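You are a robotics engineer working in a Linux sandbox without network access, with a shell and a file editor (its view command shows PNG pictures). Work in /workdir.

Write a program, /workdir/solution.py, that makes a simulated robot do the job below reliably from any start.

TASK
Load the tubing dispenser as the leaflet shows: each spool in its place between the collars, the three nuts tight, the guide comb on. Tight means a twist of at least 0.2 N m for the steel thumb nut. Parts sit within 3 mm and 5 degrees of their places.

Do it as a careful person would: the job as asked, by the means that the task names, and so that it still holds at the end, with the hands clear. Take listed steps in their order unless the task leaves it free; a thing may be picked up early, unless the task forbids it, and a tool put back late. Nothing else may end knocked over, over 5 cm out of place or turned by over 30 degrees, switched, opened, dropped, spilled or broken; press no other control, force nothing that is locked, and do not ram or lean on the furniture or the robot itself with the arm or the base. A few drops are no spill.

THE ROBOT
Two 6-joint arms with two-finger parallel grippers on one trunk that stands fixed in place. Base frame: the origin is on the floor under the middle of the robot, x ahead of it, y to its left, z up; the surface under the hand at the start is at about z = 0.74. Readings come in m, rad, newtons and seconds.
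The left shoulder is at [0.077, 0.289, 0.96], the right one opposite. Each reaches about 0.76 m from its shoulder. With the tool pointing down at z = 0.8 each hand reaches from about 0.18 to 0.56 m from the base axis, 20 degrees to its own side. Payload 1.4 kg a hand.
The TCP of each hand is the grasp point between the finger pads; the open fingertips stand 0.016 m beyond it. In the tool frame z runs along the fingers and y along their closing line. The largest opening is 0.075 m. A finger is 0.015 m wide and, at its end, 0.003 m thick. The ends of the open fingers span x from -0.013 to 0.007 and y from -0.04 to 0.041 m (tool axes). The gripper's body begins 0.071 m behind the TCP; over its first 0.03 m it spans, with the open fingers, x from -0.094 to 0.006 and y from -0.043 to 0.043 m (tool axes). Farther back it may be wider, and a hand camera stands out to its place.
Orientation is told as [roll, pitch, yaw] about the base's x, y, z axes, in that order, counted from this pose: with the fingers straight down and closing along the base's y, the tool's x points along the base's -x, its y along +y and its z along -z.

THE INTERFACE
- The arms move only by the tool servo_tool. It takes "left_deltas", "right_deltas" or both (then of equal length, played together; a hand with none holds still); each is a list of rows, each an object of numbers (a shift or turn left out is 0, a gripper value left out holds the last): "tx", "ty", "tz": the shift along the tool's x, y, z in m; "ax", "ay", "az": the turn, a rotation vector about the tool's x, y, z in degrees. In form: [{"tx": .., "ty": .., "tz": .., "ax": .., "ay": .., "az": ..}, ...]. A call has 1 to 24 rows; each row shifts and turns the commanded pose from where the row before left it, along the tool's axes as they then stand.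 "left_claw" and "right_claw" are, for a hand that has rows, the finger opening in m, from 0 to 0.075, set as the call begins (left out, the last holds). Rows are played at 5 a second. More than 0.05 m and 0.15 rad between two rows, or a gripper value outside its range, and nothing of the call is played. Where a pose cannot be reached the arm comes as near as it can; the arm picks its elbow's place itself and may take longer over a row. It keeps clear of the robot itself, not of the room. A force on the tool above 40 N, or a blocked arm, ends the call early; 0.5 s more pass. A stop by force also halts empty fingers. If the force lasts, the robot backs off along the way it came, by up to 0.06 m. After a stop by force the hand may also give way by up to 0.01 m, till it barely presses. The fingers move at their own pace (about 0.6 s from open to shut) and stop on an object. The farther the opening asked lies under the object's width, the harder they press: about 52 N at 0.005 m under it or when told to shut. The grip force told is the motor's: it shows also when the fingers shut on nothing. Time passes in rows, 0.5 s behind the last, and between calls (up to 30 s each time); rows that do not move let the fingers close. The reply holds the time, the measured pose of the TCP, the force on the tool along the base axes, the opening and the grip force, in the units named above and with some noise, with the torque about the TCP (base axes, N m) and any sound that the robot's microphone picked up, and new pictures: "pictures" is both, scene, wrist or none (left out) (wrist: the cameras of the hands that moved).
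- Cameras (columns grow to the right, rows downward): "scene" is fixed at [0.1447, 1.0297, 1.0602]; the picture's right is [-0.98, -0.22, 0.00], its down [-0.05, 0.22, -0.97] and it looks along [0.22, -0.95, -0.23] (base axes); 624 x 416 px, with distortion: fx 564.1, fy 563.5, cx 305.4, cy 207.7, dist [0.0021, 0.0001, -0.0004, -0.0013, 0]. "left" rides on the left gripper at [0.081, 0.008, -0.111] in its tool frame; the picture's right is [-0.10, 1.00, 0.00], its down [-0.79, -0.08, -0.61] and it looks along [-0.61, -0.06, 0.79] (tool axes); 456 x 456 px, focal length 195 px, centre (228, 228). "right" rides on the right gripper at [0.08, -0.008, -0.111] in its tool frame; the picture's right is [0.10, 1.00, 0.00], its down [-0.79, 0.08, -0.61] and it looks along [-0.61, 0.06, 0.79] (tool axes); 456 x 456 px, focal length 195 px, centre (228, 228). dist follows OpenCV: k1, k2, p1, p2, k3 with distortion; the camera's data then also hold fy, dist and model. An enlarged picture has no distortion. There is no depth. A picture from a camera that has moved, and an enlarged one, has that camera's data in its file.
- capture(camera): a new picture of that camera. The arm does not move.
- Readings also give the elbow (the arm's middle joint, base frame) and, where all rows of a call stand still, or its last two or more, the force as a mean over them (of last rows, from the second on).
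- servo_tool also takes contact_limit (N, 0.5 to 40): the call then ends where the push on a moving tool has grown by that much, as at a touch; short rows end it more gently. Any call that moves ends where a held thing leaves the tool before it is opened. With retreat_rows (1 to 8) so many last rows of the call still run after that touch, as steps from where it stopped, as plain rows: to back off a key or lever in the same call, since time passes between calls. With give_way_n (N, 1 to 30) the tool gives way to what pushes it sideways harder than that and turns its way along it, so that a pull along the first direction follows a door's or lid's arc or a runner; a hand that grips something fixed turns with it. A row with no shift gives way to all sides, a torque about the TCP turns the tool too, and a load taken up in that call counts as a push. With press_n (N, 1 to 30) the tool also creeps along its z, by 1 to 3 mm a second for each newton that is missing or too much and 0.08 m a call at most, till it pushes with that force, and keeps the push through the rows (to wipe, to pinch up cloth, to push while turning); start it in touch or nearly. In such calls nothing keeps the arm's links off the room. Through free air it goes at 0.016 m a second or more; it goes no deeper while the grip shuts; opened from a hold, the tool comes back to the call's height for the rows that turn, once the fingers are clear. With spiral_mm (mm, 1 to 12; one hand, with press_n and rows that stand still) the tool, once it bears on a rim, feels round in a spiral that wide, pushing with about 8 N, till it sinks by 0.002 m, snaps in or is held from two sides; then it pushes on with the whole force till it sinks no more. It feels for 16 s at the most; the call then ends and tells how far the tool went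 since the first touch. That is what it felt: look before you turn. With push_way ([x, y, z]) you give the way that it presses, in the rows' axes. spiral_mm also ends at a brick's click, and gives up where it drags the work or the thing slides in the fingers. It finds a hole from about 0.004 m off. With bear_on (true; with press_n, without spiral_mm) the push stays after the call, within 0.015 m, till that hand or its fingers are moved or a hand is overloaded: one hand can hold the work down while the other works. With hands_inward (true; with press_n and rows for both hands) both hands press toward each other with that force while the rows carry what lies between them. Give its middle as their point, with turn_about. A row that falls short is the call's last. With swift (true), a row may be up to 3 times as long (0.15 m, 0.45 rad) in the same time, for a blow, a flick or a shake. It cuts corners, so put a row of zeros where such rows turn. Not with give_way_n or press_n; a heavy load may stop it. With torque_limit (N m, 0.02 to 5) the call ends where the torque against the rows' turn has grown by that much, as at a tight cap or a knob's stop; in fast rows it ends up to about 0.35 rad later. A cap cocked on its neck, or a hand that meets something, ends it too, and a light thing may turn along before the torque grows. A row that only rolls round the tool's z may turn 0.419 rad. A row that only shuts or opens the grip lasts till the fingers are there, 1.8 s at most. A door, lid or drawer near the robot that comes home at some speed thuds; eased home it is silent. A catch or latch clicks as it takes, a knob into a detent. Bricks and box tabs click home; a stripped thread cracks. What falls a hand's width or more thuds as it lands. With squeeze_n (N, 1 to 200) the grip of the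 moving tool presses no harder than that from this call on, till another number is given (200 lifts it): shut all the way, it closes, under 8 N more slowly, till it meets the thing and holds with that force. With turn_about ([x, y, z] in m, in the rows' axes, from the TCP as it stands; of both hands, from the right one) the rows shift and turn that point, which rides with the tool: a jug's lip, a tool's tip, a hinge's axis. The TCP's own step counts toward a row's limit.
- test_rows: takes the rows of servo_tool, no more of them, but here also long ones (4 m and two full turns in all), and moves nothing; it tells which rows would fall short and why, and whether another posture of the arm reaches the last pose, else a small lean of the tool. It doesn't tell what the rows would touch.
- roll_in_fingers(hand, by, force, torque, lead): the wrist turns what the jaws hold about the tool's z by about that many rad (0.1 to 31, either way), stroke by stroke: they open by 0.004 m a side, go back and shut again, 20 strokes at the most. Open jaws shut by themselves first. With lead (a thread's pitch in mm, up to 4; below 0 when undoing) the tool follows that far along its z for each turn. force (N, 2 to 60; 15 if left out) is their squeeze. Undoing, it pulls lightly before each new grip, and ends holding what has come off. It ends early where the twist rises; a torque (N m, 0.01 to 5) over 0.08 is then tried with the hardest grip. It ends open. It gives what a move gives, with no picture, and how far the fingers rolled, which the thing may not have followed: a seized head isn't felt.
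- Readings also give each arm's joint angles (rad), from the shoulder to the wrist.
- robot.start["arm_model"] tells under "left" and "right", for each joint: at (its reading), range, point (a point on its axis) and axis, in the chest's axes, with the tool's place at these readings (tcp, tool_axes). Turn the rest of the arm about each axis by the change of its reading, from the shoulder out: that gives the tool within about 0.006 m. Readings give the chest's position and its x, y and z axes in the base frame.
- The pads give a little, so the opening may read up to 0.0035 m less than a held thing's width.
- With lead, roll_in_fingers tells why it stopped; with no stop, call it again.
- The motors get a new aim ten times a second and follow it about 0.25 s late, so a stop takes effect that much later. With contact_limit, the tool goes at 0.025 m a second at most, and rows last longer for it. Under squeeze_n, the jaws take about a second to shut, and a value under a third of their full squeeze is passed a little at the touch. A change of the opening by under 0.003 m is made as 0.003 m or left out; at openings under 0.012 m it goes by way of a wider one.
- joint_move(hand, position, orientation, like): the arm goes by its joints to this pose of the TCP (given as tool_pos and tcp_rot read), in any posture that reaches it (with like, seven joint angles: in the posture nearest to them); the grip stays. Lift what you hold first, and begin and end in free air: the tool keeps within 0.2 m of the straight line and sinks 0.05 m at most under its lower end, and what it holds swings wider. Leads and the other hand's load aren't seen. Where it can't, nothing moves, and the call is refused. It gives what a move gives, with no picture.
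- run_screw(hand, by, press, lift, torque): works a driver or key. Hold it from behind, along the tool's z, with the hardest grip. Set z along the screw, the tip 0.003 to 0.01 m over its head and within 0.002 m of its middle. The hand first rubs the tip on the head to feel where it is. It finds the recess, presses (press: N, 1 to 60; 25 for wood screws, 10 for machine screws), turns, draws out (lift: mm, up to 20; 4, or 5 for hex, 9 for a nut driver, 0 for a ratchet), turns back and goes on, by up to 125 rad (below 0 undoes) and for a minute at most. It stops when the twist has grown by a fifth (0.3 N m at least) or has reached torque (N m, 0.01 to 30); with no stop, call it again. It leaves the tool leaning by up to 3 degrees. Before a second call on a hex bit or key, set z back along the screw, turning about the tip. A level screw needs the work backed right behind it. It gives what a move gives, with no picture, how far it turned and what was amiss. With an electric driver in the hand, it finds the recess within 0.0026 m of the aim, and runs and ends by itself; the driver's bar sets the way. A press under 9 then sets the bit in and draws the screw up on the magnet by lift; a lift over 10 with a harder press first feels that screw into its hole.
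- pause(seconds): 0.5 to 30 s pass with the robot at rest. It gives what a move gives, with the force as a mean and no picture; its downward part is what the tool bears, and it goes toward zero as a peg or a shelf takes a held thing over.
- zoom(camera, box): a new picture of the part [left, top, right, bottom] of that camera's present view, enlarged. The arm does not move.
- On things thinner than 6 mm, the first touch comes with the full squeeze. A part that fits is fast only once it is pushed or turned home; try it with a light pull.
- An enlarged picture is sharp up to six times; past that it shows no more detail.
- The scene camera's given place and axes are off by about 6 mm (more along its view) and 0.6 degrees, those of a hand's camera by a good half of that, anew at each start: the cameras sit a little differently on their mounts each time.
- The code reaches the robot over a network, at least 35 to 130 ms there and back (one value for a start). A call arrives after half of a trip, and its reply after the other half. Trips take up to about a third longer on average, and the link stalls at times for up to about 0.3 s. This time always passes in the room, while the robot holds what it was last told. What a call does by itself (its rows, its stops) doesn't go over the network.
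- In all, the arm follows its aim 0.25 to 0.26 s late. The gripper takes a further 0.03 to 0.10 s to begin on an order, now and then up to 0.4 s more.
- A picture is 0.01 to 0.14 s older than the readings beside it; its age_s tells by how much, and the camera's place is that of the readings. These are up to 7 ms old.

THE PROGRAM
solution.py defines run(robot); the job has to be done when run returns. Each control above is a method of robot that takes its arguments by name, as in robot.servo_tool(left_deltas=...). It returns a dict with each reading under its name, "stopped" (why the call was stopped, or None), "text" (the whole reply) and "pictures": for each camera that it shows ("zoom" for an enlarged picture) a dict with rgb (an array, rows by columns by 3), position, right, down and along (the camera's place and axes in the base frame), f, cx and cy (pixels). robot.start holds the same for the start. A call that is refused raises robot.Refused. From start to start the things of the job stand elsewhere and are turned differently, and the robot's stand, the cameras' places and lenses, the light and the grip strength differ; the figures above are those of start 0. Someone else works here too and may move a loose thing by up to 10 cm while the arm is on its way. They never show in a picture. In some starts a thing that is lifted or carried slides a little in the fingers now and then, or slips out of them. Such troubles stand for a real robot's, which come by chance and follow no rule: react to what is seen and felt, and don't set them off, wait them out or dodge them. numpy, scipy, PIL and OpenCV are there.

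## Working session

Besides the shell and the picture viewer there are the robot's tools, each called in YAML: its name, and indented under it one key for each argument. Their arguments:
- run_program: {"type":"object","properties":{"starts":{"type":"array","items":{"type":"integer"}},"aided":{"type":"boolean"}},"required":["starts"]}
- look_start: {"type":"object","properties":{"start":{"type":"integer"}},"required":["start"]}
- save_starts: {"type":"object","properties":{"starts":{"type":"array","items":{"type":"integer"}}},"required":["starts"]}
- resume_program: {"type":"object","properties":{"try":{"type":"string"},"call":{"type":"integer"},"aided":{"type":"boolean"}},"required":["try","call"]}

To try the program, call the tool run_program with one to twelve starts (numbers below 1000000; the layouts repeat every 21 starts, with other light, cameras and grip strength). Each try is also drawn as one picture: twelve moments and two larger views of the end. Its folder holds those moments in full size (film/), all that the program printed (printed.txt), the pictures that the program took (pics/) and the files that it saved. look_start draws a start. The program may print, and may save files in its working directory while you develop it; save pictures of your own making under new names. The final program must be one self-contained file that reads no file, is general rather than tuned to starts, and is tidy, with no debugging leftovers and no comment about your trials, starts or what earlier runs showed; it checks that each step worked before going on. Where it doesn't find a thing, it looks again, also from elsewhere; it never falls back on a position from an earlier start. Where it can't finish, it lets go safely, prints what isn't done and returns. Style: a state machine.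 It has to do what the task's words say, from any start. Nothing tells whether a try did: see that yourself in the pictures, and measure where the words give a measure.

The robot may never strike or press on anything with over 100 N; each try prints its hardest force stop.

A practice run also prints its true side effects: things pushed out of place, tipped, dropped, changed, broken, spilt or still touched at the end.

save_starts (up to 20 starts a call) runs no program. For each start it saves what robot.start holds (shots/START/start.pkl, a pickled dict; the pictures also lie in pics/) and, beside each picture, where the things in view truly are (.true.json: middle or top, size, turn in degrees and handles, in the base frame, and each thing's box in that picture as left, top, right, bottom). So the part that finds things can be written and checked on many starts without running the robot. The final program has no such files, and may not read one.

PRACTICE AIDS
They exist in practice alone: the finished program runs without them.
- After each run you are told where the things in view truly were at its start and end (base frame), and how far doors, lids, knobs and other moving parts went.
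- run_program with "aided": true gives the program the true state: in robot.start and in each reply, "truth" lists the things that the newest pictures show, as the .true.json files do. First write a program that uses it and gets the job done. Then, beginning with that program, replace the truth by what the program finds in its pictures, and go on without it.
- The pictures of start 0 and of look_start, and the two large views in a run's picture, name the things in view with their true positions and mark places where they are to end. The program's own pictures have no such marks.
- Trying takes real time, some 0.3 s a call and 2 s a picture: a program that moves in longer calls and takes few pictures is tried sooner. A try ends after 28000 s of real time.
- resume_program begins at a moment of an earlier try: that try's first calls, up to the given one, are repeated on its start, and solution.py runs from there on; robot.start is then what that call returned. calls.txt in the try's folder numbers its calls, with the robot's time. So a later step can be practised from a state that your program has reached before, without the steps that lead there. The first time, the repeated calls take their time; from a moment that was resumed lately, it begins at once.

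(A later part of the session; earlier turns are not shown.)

View /workdir/tmp/a.png

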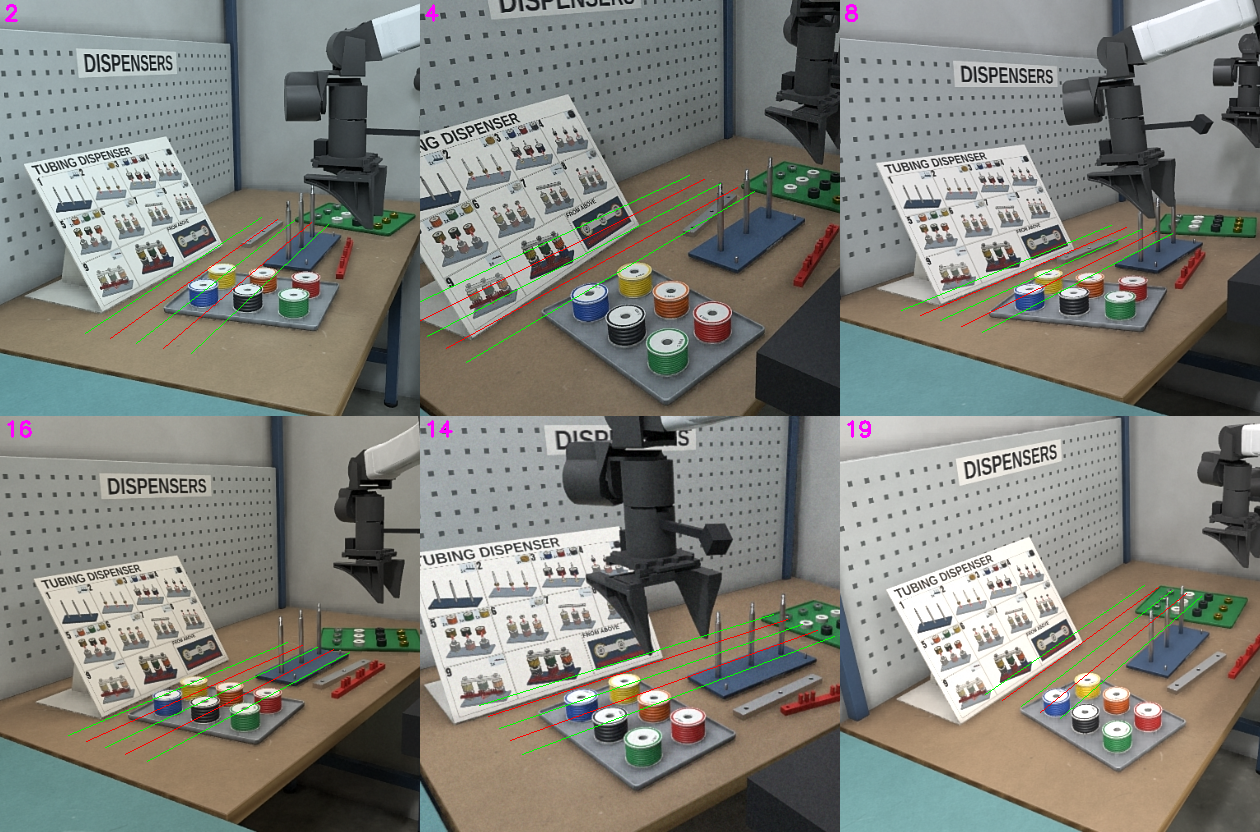

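```bash
cd /workdir; ls; wc -l src/* dev/*; cat src/a_geometry.py src/b_shapes.py
```

```text
__pycache__
dev
pics
runs
shots
solution.py
src
start0
tmp
   161 src/a_geometry.py
   184 src/b_shapes.py
   146 src/c_belief.py
   198 src/d_vision.py
   148 src/d_vision2.py
   126 src/e_motion.py
   125 src/f_bench.py
    82 src/g_plan.py
   109 src/h_job.py
    40 dev/ba0.py
    30 dev/base0.py
    68 dev/base1.py
     3 dev/build.sh
    50 dev/dims.py
    39 dev/err0.py
    50 dev/err1.py
    53 dev/fing.py
   138 dev/fit0.py
    18 dev/jl.py
    40 dev/kin.py
    41 dev/lay.py
    36 dev/lib.py
    13 dev/meas.py
    11 dev/mont.py
    16 dev/ov.py
    21 dev/reach.py
    74 dev/rec.py
    25 dev/t1.py
    41 dev/t2.py
    26 dev/t3.py
    18 dev/t4.py
    15 dev/util.py
    21 dev/x.py
    27 dev/x_close.py
     9 dev/x_survey.py
  2202 total
"""Loads the tubing dispenser as its leaflet shows.

The arms are soft and their readings are degrees off, so all fine work is steered by the hand
cameras: one Kalman filter holds the errors of both arms and the poses of all things, and is
corrected by fitting the things' edges to each picture. A state machine takes the leaflet's
steps one by one, and checks each before it goes on.
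"""
import cv2
import numpy as np

MM = 0.001
DEG = np.pi / 180
UP = np.array([0.0, 0.0, 1.0])
TABLE = 0.74


# ---------------------------------------------------------------- frames (4 x 4 matrices)

def rot(vector):
    return cv2.Rodrigues(np.array(vector, float))[0]


def rotvec(matrix):
    return cv2.Rodrigues(np.ascontiguousarray(matrix[:3, :3]))[0].ravel()


def frame(place=(0, 0, 0), axes=np.eye(3)):
    pose = np.eye(4)
    pose[:3, :3], pose[:3, 3] = axes, place
    return pose


def standing(x, y, z, yaw=0.0):
    return frame((x, y, z), rot(UP * yaw))


def inverse(pose):
    return frame(-pose[:3, 3] @ pose[:3, :3], pose[:3, :3].T)


def transform(pose, points):
    return np.asarray(points) @ pose[:3, :3].T + pose[:3, 3]


def shifted(pose, shift):
    return frame(pose[:3, 3] + shift, pose[:3, :3])


def lifted(pose, height):
    return shifted(pose, UP * height)


def turned(pose, vector, about):
    turn = rot(vector)
    return frame(about + turn @ (pose[:3, 3] - about), turn @ pose[:3, :3])


def between(first, last, part):
    turn = rotvec(first[:3, :3].T @ last[:3, :3])
    return frame(first[:3, 3] + part * (last[:3, 3] - first[:3, 3]), first[:3, :3] @ rot(part * turn))


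def gap(first, last):
    """Distance and angle between two poses."""
    return length(last[:3, 3] - first[:3, 3]), length(rotvec(first[:3, :3].T @ last[:3, :3]))


def length(vector):
    return float(np.linalg.norm(vector))


def wrap(angle, period=2 * np.pi):
    return (angle + period / 2) % period - period / 2


def yaw_of(pose):
    return np.arctan2(-pose[0, 1], pose[1, 1])


def lean_of(pose):
    return np.arccos(np.clip(pose[2, 2], -1, 1))


def hand_axes(yaw, tilt):
    """Tool axes with a level closing line and the fingers tilted from straight down toward yaw."""
    return rot(UP * yaw) @ rot((0, -tilt, 0)) @ np.diag([-1.0, 1.0, -1.0])


def twists(points, axes):
    """Velocity at the origin and spin (6 x n) of unit turns about these axes through these points."""
    return np.concatenate([np.cross(points, axes), axes], axis=-1).T


def free_twists(pose, axes):
    """Twists of the shifts along, and the turns about, these axes at the origin of pose."""
    return np.hstack([np.vstack([axes, np.zeros((3, 3))]), twists(pose[:3, 3], axes.T)])


# ---------------------------------------------------------------- kinematics of one arm

SHOULDER = np.array([0.06, 0.3, 0.96])
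SHOULDER_OUT, UPPER_ARM, FOREARM, WRIST, ELBOW_BEND = 0.02, 0.264, 0.2522, 0.0741, 0.2402
WRIST_TO_TCP = np.array([0.0439, 0.0, 0.1662])
LOWEST = np.array([-2.583, -1.536, 0.035, -1.536, 0.035, -2.059])
HIGHEST = np.array([3.019, 2.059, 3.054, 1.536, 3.107, 2.059])
LINK_WEIGHTS = np.array([13.7, 9.8, 4.4, 3.9, 5.9])


def arm_plane(azimuth):
    cos, sin = np.cos(azimuth), np.sin(azimuth)
    return np.array([cos, sin, 0.0]), np.array([-sin, cos, 0.0])


def forward(q, side):
    """Tool pose, and a point on and the direction of each joint's axis; side is 1 on the left."""
    out, across = arm_plane(-side * q[0])

    def ray(angle):
        return np.sin(angle) * out + np.cos(angle) * UP

    root = SHOULDER * (1, side, 1)
    shoulder = root + SHOULDER_OUT * out
    elbow = shoulder + UPPER_ARM * ray(q[1])
    knuckle = elbow + FOREARM * ray(q[1] + q[2] - ELBOW_BEND)
    pitch = q[1] + q[2] + q[3]
    wrist = knuckle + WRIST * ray(pitch)
    swing = side * ray(pitch - np.pi / 2)
    axes = (rot(swing * (q[4] - np.pi / 2)) @ np.stack([-side * swing, across, ray(pitch)], 1)
            @ rot(-side * q[5] * UP))
    return (frame(wrist + axes @ WRIST_TO_TCP, axes),
            np.array([root, shoulder, elbow, knuckle, wrist, wrist]),
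            np.array([-side * UP, across, across, across, swing, -side * axes[:, 2]]))


def backward(pose, side):
    """Joint angles for a tool pose, and how much farther the arm could stretch."""
    axes = pose[:3, :3]
    wrist = pose[:3, 3] - axes @ WRIST_TO_TCP - SHOULDER * (1, side, 1)
    azimuth = np.arctan2(wrist[1], wrist[0])
    out, across = arm_plane(azimuth)
    pitch = np.arctan2(axes[:, 2] @ out, axes[2, 2]) % (2 * np.pi)
    along, normal = np.sin(pitch) * out + np.cos(pitch) * UP, np.sin(pitch) * UP - np.cos(pitch) * out
    swing = np.arcsin(np.clip(axes[:, 2] @ across, -1, 1))
    far, high = wrist @ out - SHOULDER_OUT - WRIST * np.sin(pitch), wrist[2] - WRIST * np.cos(pitch)
    span = np.hypot(far, high)
    bend = np.arccos(np.clip((span ** 2 - UPPER_ARM ** 2 - FOREARM ** 2) / (2 * UPPER_ARM * FOREARM), -1, 1))
    raised = np.arctan2(far, high) - np.arctan2(FOREARM * np.sin(bend), UPPER_ARM + FOREARM * np.cos(bend))
    roll = (rot(normal * swing) @ np.stack([-normal, across, along], 1)).T @ axes
    q = np.array([-side * azimuth, raised, bend + ELBOW_BEND, pitch - raised - bend - ELBOW_BEND,
                  np.pi / 2 + side * swing, -side * np.arctan2(roll[1, 0], roll[0, 0])])
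    return q, UPPER_ARM + FOREARM - span


def gravity_torques(q, side):
    pose, points, axes = forward(q, side)
    centres = np.vstack([(points[1:4] + points[2:5]) / 2, points[4] + np.outer([0.02, 0.075], pose[:3, 2])])
    levers = centres[None] - points[:, None]
    torques = levers[..., 0] * axes[:, 1:2] - levers[..., 1] * axes[:, :1]
    return (np.triu(torques, -1) * LINK_WEIGHTS).sum(1)


# ---------------------------------------------------------------- shapes

class Drum:
    """An upright cylinder."""

    def __init__(self, radius, low, high, x=0.0, y=0.0, ends=(True, True)):
        self.radius, self.low, self.high = radius * MM, low * MM, high * MM
        self.middle, self.ends = np.array([x, y]) * MM, ends

    def outlines(self, eye):
        lines = [circle(self.radius, z, *self.middle) for z, seen in zip((self.low, self.high), self.ends) if seen]
        away = eye[:2] - self.middle
        if length(away) > self.radius:
            for sign in (-1, 1):
                angle = np.arctan2(away[1], away[0]) + sign * np.arccos(self.radius / length(away))
                x, y = self.middle + self.radius * np.array([np.cos(angle), np.sin(angle)])
                lines.append(straight((x, y, self.low), (x, y, self.high), (np.cos(angle), np.sin(angle), 0)))
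        return lines

    def hides(self, points, eye, grow):
        start, way = points[:, :2] - self.middle, eye - points
        a, b = (way[:, :2] ** 2).sum(1) + 1e-12, (start * way[:, :2]).sum(1)
        root = np.sqrt(np.maximum(b * b - a * ((start ** 2).sum(1) - (self.radius + grow) ** 2), 0))
        caps = np.sort((np.array([self.low - grow, self.high + grow]) - points[:, 2]) / (way[:, 2] + 1e-12), 0)
        return np.maximum((-b - root) / a, caps[0]).clip(0) < np.minimum((-b + root) / a, caps[1]).clip(None, 1)

    def distance(self, points):
        sideways = np.linalg.norm(points[:, :2] - self.middle, axis=1) - self.radius
        return outside(np.stack([sideways, np.maximum(self.low - points[:, 2], points[:, 2] - self.high)], 1))


class Block:
    """A convex solid, given by its faces' outward normals and their distances from the origin."""

    def __init__(self, normals, offsets):
        scale = np.linalg.norm(normals, axis=1)
        self.normals, self.offsets = np.array(normals) / scale[:, None], np.array(offsets) * MM / scale

    def outlines(self, eye):
        return []

    def hides(self, points, eye, grow):
        rate = (eye - points) @ self.normals.T + 1e-12
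        crossing = (self.offsets + grow[:, None] - points @ self.normals.T) / rate
        return np.where(rate < 0, crossing, 0).max(1).clip(0) < np.where(rate > 0, crossing, 1).min(1).clip(None, 1)

    def distance(self, points):
        return outside(points @ self.normals.T - self.offsets)


class Box(Block):
    """A box. If its edges are rounded, only its contour is sought; a tint is the colour that ends there."""

    def __init__(self, xs, ys, zs, rounding=0.0, tint=None):
        self.limits, self.rounding, self.tint = np.array([xs, ys, zs]) * MM, rounding * MM, tint
        offsets = np.array([-xs[0], -ys[0], -zs[0], xs[1], ys[1], zs[1]])
        super().__init__(np.vstack([-np.eye(3), np.eye(3)]), offsets - 0.3 * rounding)

    def outlines(self, eye):
        lines, core = [], self.limits + (self.rounding, -self.rounding)
        for along, a, b in ((0, 1, 2), (1, 2, 0), (2, 0, 1)):
            for i, j in ((0, 0), (0, 1), (1, 0), (1, 1)):
                ends, out = np.zeros((2, 3)), np.zeros(3)
                ends[:, along], ends[:, a], ends[:, b] = core[along], core[a, i], core[b, j]
                out[a], out[b] = 2 * i - 1, 2 * j - 1
                facing = np.count_nonzero((eye - ends[0]) * out > 0)
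                if facing == 1 or (facing == 2 and not self.rounding):
                    normal = np.cross(eye - ends[0], np.eye(3)[along])
                    normal *= np.sign(normal @ out) / length(normal)
                    lines.append(straight(*ends + self.rounding * normal, out, self.tint))
        return lines


def outside(excesses):
    return np.linalg.norm(excesses.clip(0), axis=1) + excesses.max(1).clip(None, 0)


def line(points, tangents, outward, tint=None):
    """Edge samples as rows of: point, tangent, outward direction, colour that falls off outward."""
    columns = points, tangents, outward, (0, 0, 0) if tint is None else tint
    return np.hstack([np.broadcast_to(column, points.shape) for column in columns])


def circle(radius, z, x=0.0, y=0.0):
    angles = np.linspace(0, 2 * np.pi, int(16 + 1.4 * radius / MM), endpoint=False)
    outward = np.stack([np.cos(angles), np.sin(angles), 0 * angles], 1)
    return line((x, y, z) + radius * outward, np.cross(UP, outward), outward)


def straight(start, end, outward, tint=None):
    span = np.subtract(end, start)
    count = int(np.clip(length(span) / (2.5 * MM), 2, 40))
    return line(start + np.outer((np.arange(count) + 0.5) / count, span), span / length(span), outward, tint)


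def lattice(*spans):
    """Points on the faces of a box whose spans are given in mm."""
    ticks = [np.linspace(low, high, int((high - low) / 8) + 2) for low, high in spans]
    points = np.stack(np.meshgrid(*ticks), -1).reshape(-1, 3)
    return points[((points == points.min(0)) | (points == points.max(0))).any(1)] * MM


class Shape:
    """Solids and further edges (holes, printed rings), about the middle of the thing's underside."""

    def __init__(self, solids, marks=(), width=0, height=0, reach=None):
        self.solids, self.marks = solids, list(marks)
        self.width, self.height = width * MM, height * MM
        self.round = reach is None
        self.reach = self.width / 2 if self.round else reach * MM
        if self.round:
            self.skin = np.vstack([circle(self.reach, z)[::2, :3] for z in (0, self.height / 2, self.height)])
        else:
            self.skin = lattice((-width / 2, width / 2), (-reach, reach), (0, height))

    def outlines(self, eye):
        return [edge for solid in self.solids for edge in solid.outlines(eye)] + self.marks


def holes(radius, height, ys=(0,)):
    return [circle(radius * MM, z * MM, 0, y * MM) for y in ys for z in (0, height)]


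def collar(width, height):
    return Shape([Drum(width / 2, 0.7, height - 0.7)], holes(8, height) + holes(width / 2 - 0.7, height), width, height)


def finger_solids(opening):
    """The fingers and the gripper's body in the tool's frame."""
    half = opening / 2 / MM
    solids = [Box((-100, 14), (-70, 70), (-100, -52))]
    for s in (-1, 1):
        sides = [(0, -s, 0), (1, 0, 0.11), (-1, 0, 0.66), (0, 0, 1), (0, 0, -1)]
        solids.append(Block(sides + [(0, s, 0.09)], [-half, 7.7, 18.2, 16, 15, half + 4.3]))
        solids.append(Block(sides + [(0, s, 0.42)], [-half, 8, 18.2, -15, 60, half - 0.7]))
    return solids


def finger_skin(opening):
    """Points on the fingers in the tool's frame."""
    return np.array([(x, sign * (opening / 2 / MM + y), z) for z in np.linspace(-56, 16, 10)
                     for x in np.linspace(0.66 * z - 18.2, 7.7 - 0.11 * z, 3 + int((16 - z) / 10))
                     for y in (0, max(4.3 - 0.09 * z, -0.7 - 0.42 * z)) for sign in (-1, 1)]) * MM


def finger_shape(opening):
    """The outline of the fingers' ends as the hand's camera sees it."""
    corners = np.array([(-31.4, 0, -20.2), (-7.9, 0, 15.65), (5.85, 0, 15.9), (5.85, 2.87, 15.9),
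                        (9.3, 5.6, -15.5), (10.4, 10.9, -31.2)]) * MM + (0, opening / 2, 0)
    marks = []
    for mirror in ((1, -1, 1), (1, 1, 1)):
        for start, end, outward in zip(corners, corners[1:], ((0, -1, 0), (0, -1, 0), UP, (0, 1, 0), (0, 1, 0))):
            trim = 0.15 * (end - start)
            marks.append(straight((start + trim) * mirror, (end - trim) * mirror, np.multiply(outward, mirror), DARK))
    return Shape([], marks, reach=60)


BODY_SKIN = np.vstack([lattice((-96, 12), (-48, 48), (-105, -55)), lattice((-78, -10), (-34, 34), (-200, -105))[::2],
                       lattice((12, 66), (-10, 10), (-120, -104)),
                       transform(frame((0.081, 0, -0.11), rot((0, -38 * DEG, 0))), lattice((-15, 15), (-24, 24), (-18, 12)))])
BLUISH, REDDISH, DARK = (-0.9, 0, 0.9), (0.9, -0.9, 0), (-0.58, -0.58, -0.58)
RODS = (88, 0, -88)
PLATE_TOP, ROD_SHOULDER, ROD_TOP = 12, 126, 146
PIN_X, PIN_YS, PIN_TOP = -50, (110, -110), 23.5
TEETH = [group + offset for group in (70, 0, -70) for offset in (-13, 0, 13)]

BASE = Shape(
    [Box((-65.3, 45.6), (-129.6, 129.6), (0.6, PLATE_TOP), 2, BLUISH)]
    + [Drum(5.85, PLATE_TOP, ROD_SHOULDER - 0.5, y=y, ends=(False, True)) for y in RODS]
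    + [Drum(3.8, ROD_SHOULDER, ROD_TOP - 2, y=y, ends=(False, False)) for y in RODS]
    + [Drum(3, PLATE_TOP, PIN_TOP - 1.5, PIN_X, y, ends=(True, False)) for y in PIN_YS],
    [circle(2.95 * MM, (ROD_TOP + 0.3) * MM, 0, y * MM) for y in RODS]
    + [circle(2 * MM, PIN_TOP * MM, PIN_X * MM, y * MM) for y in PIN_YS], 110, ROD_TOP, reach=146)
SPOOL = Shape([Drum(28, 34, 36), Drum(26.5, 2, 34, ends=(False, False)), Drum(28, 0, 2)],
              holes(8, 36) + holes(23.5, 36) + holes(26.9, 36), 56, 36)
NUT = Shape([Drum(12.5, 5, 15, ends=(False, True)), Drum(8, 0, 5, ends=(False, False))], holes(4.35, 15), 26, 15)
BAR = Shape([Box((-13, 13), (-108, 108), (0, 12))], holes(4.7, 12, RODS), 26, 12, reach=109)
COMB = Shape([Box((-8, 8), (-120, 120), (0, 12), 0.4, REDDISH)]
             + [Box((-4, 4), (y - 2.9, y + 2.9), (11, 30), 1) for y in TEETH],
             holes(3.6, 12, PIN_YS), 16, 30, reach=121)
SHAPES = {"base": BASE, "brass collar": collar(26, 12), "spacer": collar(28, 18), "white collar": collar(32, 12),
          "spool": SPOOL, "nut": NUT, "bar": BAR, "comb": COMB}
```

```bash
cd /workdir; cat src/c_belief.py src/d_vision.py
```

```text
# ---------------------------------------------------------------- what is believed of arms and things

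class Belief:
    """The joint covariance of the errors of all members: arms and things."""

    def __init__(self):
        self.cov, self.members = np.zeros((0, 0)), []

    def enrol(self, member, sigmas):
        known = len(self.cov)
        self.cov = np.pad(self.cov, (0, len(sigmas)))
        self.members.append(member)
        member.index = np.arange(known, len(self.cov))
        self.renew(member.index, sigmas)

    def renew(self, index, sigmas, keep=0.0):
        """Lets these errors keep only a part of what is known of them, and adds this much doubt."""
        self.cov[index, :] *= keep
        self.cov[:, index] *= keep
        self.cov[index, index] += np.square(sigmas)

    def correct(self, step):
        for member in self.members:
            member.correct(step[member.index])


RESTING = np.array([4 * MM, 4 * MM, 0.15 * MM, 0.05 * DEG, 0.05 * DEG, 2 * DEG])


class Thing:
    """A rigid thing; its pose is told in the robot's frame, or in that of the arm or thing that holds it."""

    def __init__(self, belief, kind, shape, colour=None):
        self.belief, self.kind, self.shape, self.colour = belief, kind, shape, colour
        self.pose, self.holder, self.known = np.eye(4), None, False
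        belief.enrol(self, RESTING)

    def settle(self, pose, sigmas=RESTING, holder=None):
        self.pose = pose if holder is None else inverse(holder.world()) @ pose
        self.holder, self.known = holder, True
        self.belief.renew(self.index, sigmas)

    def doubt(self, sigmas):
        self.belief.renew(self.index, sigmas, keep=1.0)

    def correct(self, step):
        self.pose = frame(self.pose[:3, 3] + step[:3], rot(step[3:]) @ self.pose[:3, :3])

    def world(self):
        return self.pose if self.holder is None else self.holder.world() @ self.pose

    def place(self):
        return self.world()[:3, 3]

    def skin(self):
        return transform(self.world(), self.shape.skin)

    def distance(self, points):
        local = transform(inverse(self.world()), points)
        return min(solid.distance(local).min() for solid in self.shape.solids)

    def twists(self):
        """How the thing moves with each error of the belief."""
        if self.holder is None:
            matrix, axes = np.zeros((6, len(self.belief.cov))), np.eye(3)
        else:
            matrix, axes = self.holder.twists(), self.holder.world()[:3, :3]
        matrix[:, self.index] = free_twists(self.world(), axes)
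        return matrix


CAMERA_MOUNTS = {"left": frame((0.0803, 0.008, -0.1103), rot((-0.4964, -0.5476, 1.6018))),
                 "right": frame((0.0807, -0.008, -0.1101), rot((-0.5332, -0.4842, 1.4155)))}
OFFSET, LOCAL, BACKLASH, SAG, STAND, MOUNT = (slice(6 * i, 6 * i + 6) for i in range(6))
LOCAL_SIGMA = 0.09 * DEG
USUAL_ERRORS = np.concatenate([
    np.array([0, 0, 0, 1.5, 0, 0]) * DEG, np.zeros(6), np.array([-15, -4, -1, -3, -9, -6]) * DEG / 100,
    np.array([0, 0.05, 0.05, 0.4, 1, 0]) * DEG, [6 * MM, 0, 0, 0, -0.4 * DEG, 0], np.zeros(6)])
ERROR_SIGMAS = np.concatenate([
    np.array([0.7, 1, 1, 2.2, 1.6, 1.6]) * DEG, np.full(6, LOCAL_SIGMA), np.full(6, 0.04 * DEG),
    np.array([0.01, 0.05, 0.1, 0.4, 0.6, 0.01]) * DEG,
    [8 * MM, 4 * MM, 4 * MM], [0.4 * DEG] * 3, [3 * MM] * 3, [0.3 * DEG] * 3])


class ArmModel:
    """Where an arm truly is, given its joint readings and the errors learnt so far."""

    def __init__(self, belief, name):
        self.belief, self.name, self.side = belief, name, 1 if name == "left" else -1
        self.errors, self.q, self.way, self.opening = USUAL_ERRORS.copy(), None, np.zeros(6), 0.075
        belief.enrol(self, ERROR_SIGMAS)
        self.fingers = Thing(belief, "fingers", finger_shape(self.opening))

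    def read(self, reply):
        q = np.delete(reply[self.name + "_joint angles"], 2)
        pose, points, axes = forward(q, self.side)
        levers = np.cross(axes, pose[:3, 3] - points)
        q += levers @ np.linalg.solve(levers.T @ levers + 0.01 * np.eye(3), reply[self.name + "_tool_pos"] - pose[:3, 3])
        if self.q is not None and np.abs(q - self.q).max() > 0.0025:
            keep = 0.9 * np.exp(-length(q - self.q) / 0.6)
            self.errors[LOCAL] *= keep
            self.belief.renew(self.index[LOCAL], np.full(6, LOCAL_SIGMA * np.sqrt(1 - keep ** 2)), keep)
        self.q, self.opening = q, reply[self.name + "_opening"]

    def correct(self, step):
        self.errors += step

    def misreading(self, q, way):
        errors = self.errors
        return errors[OFFSET] + errors[LOCAL] + errors[BACKLASH] * way + errors[SAG] * gravity_torques(q, self.side)

    def stand(self):
        errors = self.errors[STAND]
        return turned(frame(errors[:3]), errors[3:], SHOULDER * (1, self.side, 1))

    def world(self):
        return self.stand() @ forward(self.q + self.misreading(self.q, self.way), self.side)[0]

    def hand(self):
        """The pose of the point between the pads."""
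        return self.fingers.world()

    def mount(self):
        errors = self.errors[MOUNT]
        return turned(shifted(CAMERA_MOUNTS[self.name], errors[:3]), errors[3:],
                      CAMERA_MOUNTS[self.name][:3, 3] + errors[:3])

    def camera(self):
        return self.world() @ self.mount()

    def solve(self, hand, way=0.0):
        """The readings at which the hand truly has this pose, and the reach to spare."""
        q, spare = backward(inverse(self.stand()) @ hand @ inverse(self.fingers.pose), self.side)
        q = q - self.misreading(q, way)
        return q, min(spare, 0.15 * (q - LOWEST).min(), 0.15 * (HIGHEST - q).min())

    def twists(self, of_camera=False):
        _, points, axes = forward(self.q + self.misreading(self.q, self.way), self.side)
        joints = twists(points, axes)
        matrix = np.zeros((6, len(self.belief.cov)))
        matrix[:, self.index] = np.hstack([
            joints, joints, joints * self.way, joints * gravity_torques(self.q, self.side),
            free_twists(frame(points[0]), np.eye(3)), free_twists(self.camera(), self.world()[:3, :3]) * of_camera])
        return matrix


# ---------------------------------------------------------------- fitting edges to a picture

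def sample(image, pixels):
    pixels = pixels.astype(np.float32).reshape(len(pixels), -1, 2)
    return cv2.remap(image, pixels, None, cv2.INTER_LINEAR, borderMode=cv2.BORDER_REPLICATE)


def gradients(rgb):
    smooth = cv2.GaussianBlur(rgb.astype(np.float32), (0, 0), 0.7)
    return cv2.Scharr(smooth, -1, 1, 0, scale=1 / 32), cv2.Scharr(smooth, -1, 0, 1, scale=1 / 32)


def edge_field(dx, dy):
    """For each pixel, cosine and sine of twice the edge's direction, scaled by how clear the edge is."""
    xx, yy, xy = (dx * dx).sum(2), (dy * dy).sum(2), (dx * dy).sum(2)
    around = cv2.GaussianBlur(xx + yy, (0, 0), 3)
    return np.dstack([xx - yy, 2 * xy]) / (xx + yy + 0.4 * around + 40)[..., None]


def doubled(normals):
    return np.stack([normals[:, 0] ** 2 - normals[:, 1] ** 2, 2 * normals[:, 0] * normals[:, 1]], 1)


class Edges:
    """The edge samples of some things that a view should show."""

    def __init__(self, view, things, others):
        self.view, self.things = view, things
        eye = view.arm.camera()[:3, 3]
        rows, owners, groups = [], [], []
        for number, thing in enumerate(things):
            for samples in thing.shape.outlines(transform(inverse(thing.world()), eye)):
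                rows.append(samples)
                owners += [number] * len(samples)
                groups += [len(rows)] * len(samples)
        self.rows, self.owners = np.vstack(rows), np.array(owners)
        self.project()
        seen = view.shows(self.points, self.pixels, others, things, self.owners)
        groups = np.array(groups)[seen]
        self.rows, self.owners = self.rows[seen], self.owners[seen]
        self.shares = np.minimum(1, 6 / np.bincount(groups)[groups]) if seen.any() else np.zeros(0)
        self.project()

    def project(self):
        poses = np.array([thing.world() for thing in self.things])[self.owners]
        offsets, tangents, outward = (np.einsum("nij,nj->ni", poses[:, :3, :3], self.rows[:, k:k + 3])
                                      for k in (0, 3, 6))
        self.points = offsets + poses[:, :3, 3]
        self.pixels, self.depths, self.slopes = self.view.project(self.points)
        along = np.einsum("nij,nj->ni", self.slopes, tangents)
        normals = along[:, ::-1] * (1, -1) / (np.linalg.norm(along, axis=1, keepdims=True) + 1e-9)
        inward = np.einsum("ni,nij,nj->n", normals, self.slopes, outward) < 0
        self.normals = np.where(inward[:, None], -normals, normals)

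    def jacobian(self, directions):
        """How far each sample moves along its direction in the picture with each error of the belief."""
        push = np.einsum("ni,nij->nj", directions, self.slopes)
        wrenches = np.hstack([push, np.cross(self.points, push)])
        camera = self.view.arm.twists(of_camera=True)
        matrix = np.zeros((len(push), camera.shape[1]))
        for number in np.unique(self.owners):
            own = self.owners == number
            matrix[own] = wrenches[own] @ (self.things[number].twists() - camera)
        return matrix

    def match(self, reach):
        """For each sample, the distance along its normal to the likeliest edge, and its clearness."""
        steps = np.arange(-reach - 1, reach + 1.01, 0.5)
        pixels = self.pixels[:, None] + steps[:, None] * self.normals[:, None]
        dx, dy = sample(self.view.dx, pixels), sample(self.view.dy, pixels)
        nx, ny = self.normals.T[..., None, None]
        across, along, tints = dx * nx + dy * ny, dy * nx - dx * ny, self.rows[:, None, 9:]
        strength = np.where(tints.any(2), -(across * tints).sum(2) - 0.5 * np.abs((along * tints).sum(2)),
                            np.linalg.norm(across, axis=2) - 0.5 * np.linalg.norm(along, axis=2))
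        before, middle, after = strength[:, :-2], strength[:, 1:-1], strength[:, 2:]
        merit = np.sqrt(middle.clip(0)) * np.exp(-0.5 * (steps[1:-1] / reach) ** 2) * (middle >= before) * (middle > after)
        best = np.arange(len(merit)), merit.argmax(1)
        bend = np.minimum(before[best] - 2 * middle[best] + after[best], -1e-6)
        distances = steps[1:-1][best[1]] + 0.25 * np.clip((before[best] - after[best]) / bend, -1, 1)
        return distances, np.clip((middle[best] - 2) / 10, 0, 1) * (merit[best] > 0)


class View:
    """A picture from a hand's camera, taken with the arm where it now is."""

    def __init__(self, arm, picture):
        self.arm, self.belief = arm, arm.belief
        self.rgb, self.f = np.ascontiguousarray(picture["rgb"]), picture["f"]
        self.centre = np.array([picture["cx"], picture["cy"]]) - 0.5
        self.dx, self.dy = gradients(self.rgb)
        self.field = edge_field(self.dx, self.dy)

    def project(self, points):
        """Pixels and depths of points, and how the pixels change with the points."""
        camera = self.arm.camera()
        local = transform(inverse(camera), points)
        depths = np.maximum(local[:, 2], 1e-3)
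        flat = local[:, :2] / depths[:, None]
        slopes = (camera[:3, :2].T - flat[..., None] * camera[:3, 2]) * (self.f / depths)[:, None, None]
        return self.centre + self.f * flat, depths, slopes

    def frames(self, points):
        """Whether a fair part of these points lies in the picture, and they don't look too small."""
        pixels, depths, _ = self.project(points)
        inside = ((pixels > 0) & (pixels < self.rgb.shape[1::-1])).all(1)
        return inside.mean() > 0.08 and depths.mean() < 2.1 * MM * self.f

    def shows(self, points, pixels, others, things=(), owners=None):
        """Which points lie in the picture, hidden neither by the hand nor by a thing."""
        seen = ((pixels > 3) & (pixels < np.array(self.rgb.shape[1::-1]) - 4)).all(1)
        eye = self.arm.camera()[:3, 3]
        screens = [(thing, thing.shape.solids) for thing in dict.fromkeys([*others, *things])]
        if self.arm.fingers not in things:
            screens.append((self.arm.fingers, finger_solids(self.arm.opening)))
        for thing, solids in screens:
            into = inverse(thing.world())
            local, viewpoint = transform(into, points[seen]), transform(into, eye)
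            own = owners[seen] == things.index(thing) if thing in things else np.zeros(len(local), bool)
            grow = np.where(own, -0.3 * MM, 0.7 * MM)
            hidden = np.zeros(len(local), bool)
            for solid in solids:
                hidden |= solid.hides(local, viewpoint, grow)
            seen[seen] = ~hidden
        return seen

    def search(self, things, others):
        """The correction, within the belief's doubt, that best lays the things' edges on the picture's."""
        edges = Edges(self, things, others)
        root = np.linalg.cholesky(self.belief.cov)
        count = len(edges.rows)
        if count < 8:
            return np.zeros(len(root))
        moves = np.stack([edges.jacobian(np.tile(axis, (count, 1))) @ root for axis in np.eye(2)], 1)
        _, sizes, ways = np.linalg.svd(moves.reshape(2 * count, -1) / np.sqrt(count), full_matrices=False)
        ways, sizes = ways[sizes > 0.4][:6], sizes[sizes > 0.4][:6]
        if not len(ways) or sizes[0] < 1.2:
            return np.zeros(len(root))
        some = np.linspace(0, count - 1, min(count, 250)).astype(int)
        moves, pixels, wanted = (moves[some] @ ways.T).reshape(-1, len(ways)), edges.pixels[some], doubled(edges.normals[some])
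        random = np.random.default_rng(0)
        guesses, blur = random.normal(0, 1.4, (6000, len(ways))), np.clip(sizes[0] / 4, 1.5, 5)
        for _ in range(5):
            field = cv2.GaussianBlur(self.field, (0, 0), blur)
            found = sample(field, pixels + (guesses @ moves.T).reshape(len(guesses), -1, 2))
            merit = np.einsum("gni,ni->g", found, wanted) / len(some) * max(blur, 1.5) - 0.004 * (guesses ** 2).sum(1)
            best = guesses[np.argsort(-merit)[:40]]
            guesses = np.vstack([best, best.repeat(50, 0) + random.normal(0, 1, (2000, len(ways))) * np.minimum(0.6 * blur / sizes, 0.6)])
            blur = max(0.6 * blur, 0.8)
        return root @ ways.T @ best[0]

    def align(self, things, others, total):
        """Gauss-Newton steps from the correction total on; gives the new total, information and scores."""
        prior = np.linalg.inv(self.belief.cov)
        information, edges = prior, None
        for reach in (4, 3, 2.5, 2, 1.5):
            if edges is None or reach == 2.5:
                edges = Edges(self, things, others)
            if len(edges.rows) < 4:
                return total, prior, {thing: (0.0, 0) for thing in things}
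            misses, clearness = edges.match(reach)
            jacobian, step = edges.jacobian(edges.normals), np.zeros(len(prior))
            noise = np.hypot(0.5, 0.2 * MM * self.f / edges.depths)
            for _ in range(3):
                left = misses - jacobian @ step
                weights = edges.shares * clearness / noise ** 2 / (1 + (left / np.maximum(noise, reach / 3)) ** 2)
                information = prior + jacobian.T @ (jacobian * weights[:, None])
                step = np.linalg.solve(information, jacobian.T @ (weights * misses) - prior @ total)
            self.belief.correct(step)
            total = total + step
            edges.project()
        hits = np.sqrt(clearness) * (np.abs(misses - jacobian @ step) < 1.3 * noise)
        self.last = edges, hits
        return total, information, {thing: (hits[own].mean() if own.any() else 0.0, own.sum())
                                    for number, thing in enumerate(things) for own in [edges.owners == number]}

    def fit(self, things, others, sought=()):
        """Corrects the belief by the things that the picture bears out; gives (score, samples) of each."""
        scores = {}
        while things:
            total = np.zeros(len(self.belief.cov))
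            sought = [thing for thing in sought if thing in things]
            if sought:
                total = self.search(sought, others)
                self.belief.correct(total)
            total, information, found = self.align(things, others, total)
            scores.update(found)
            if not any(count and score < FAIR_SCORE for score, count in found.values()):
                cov = np.linalg.inv(information)
                self.belief.cov = (cov + cov.T) / 2
                break
            self.belief.correct(-total)
            things = [thing for thing in things if found[thing][0] >= FAIR_SCORE]
        return scores


FAIR_SCORE = 0.3
```

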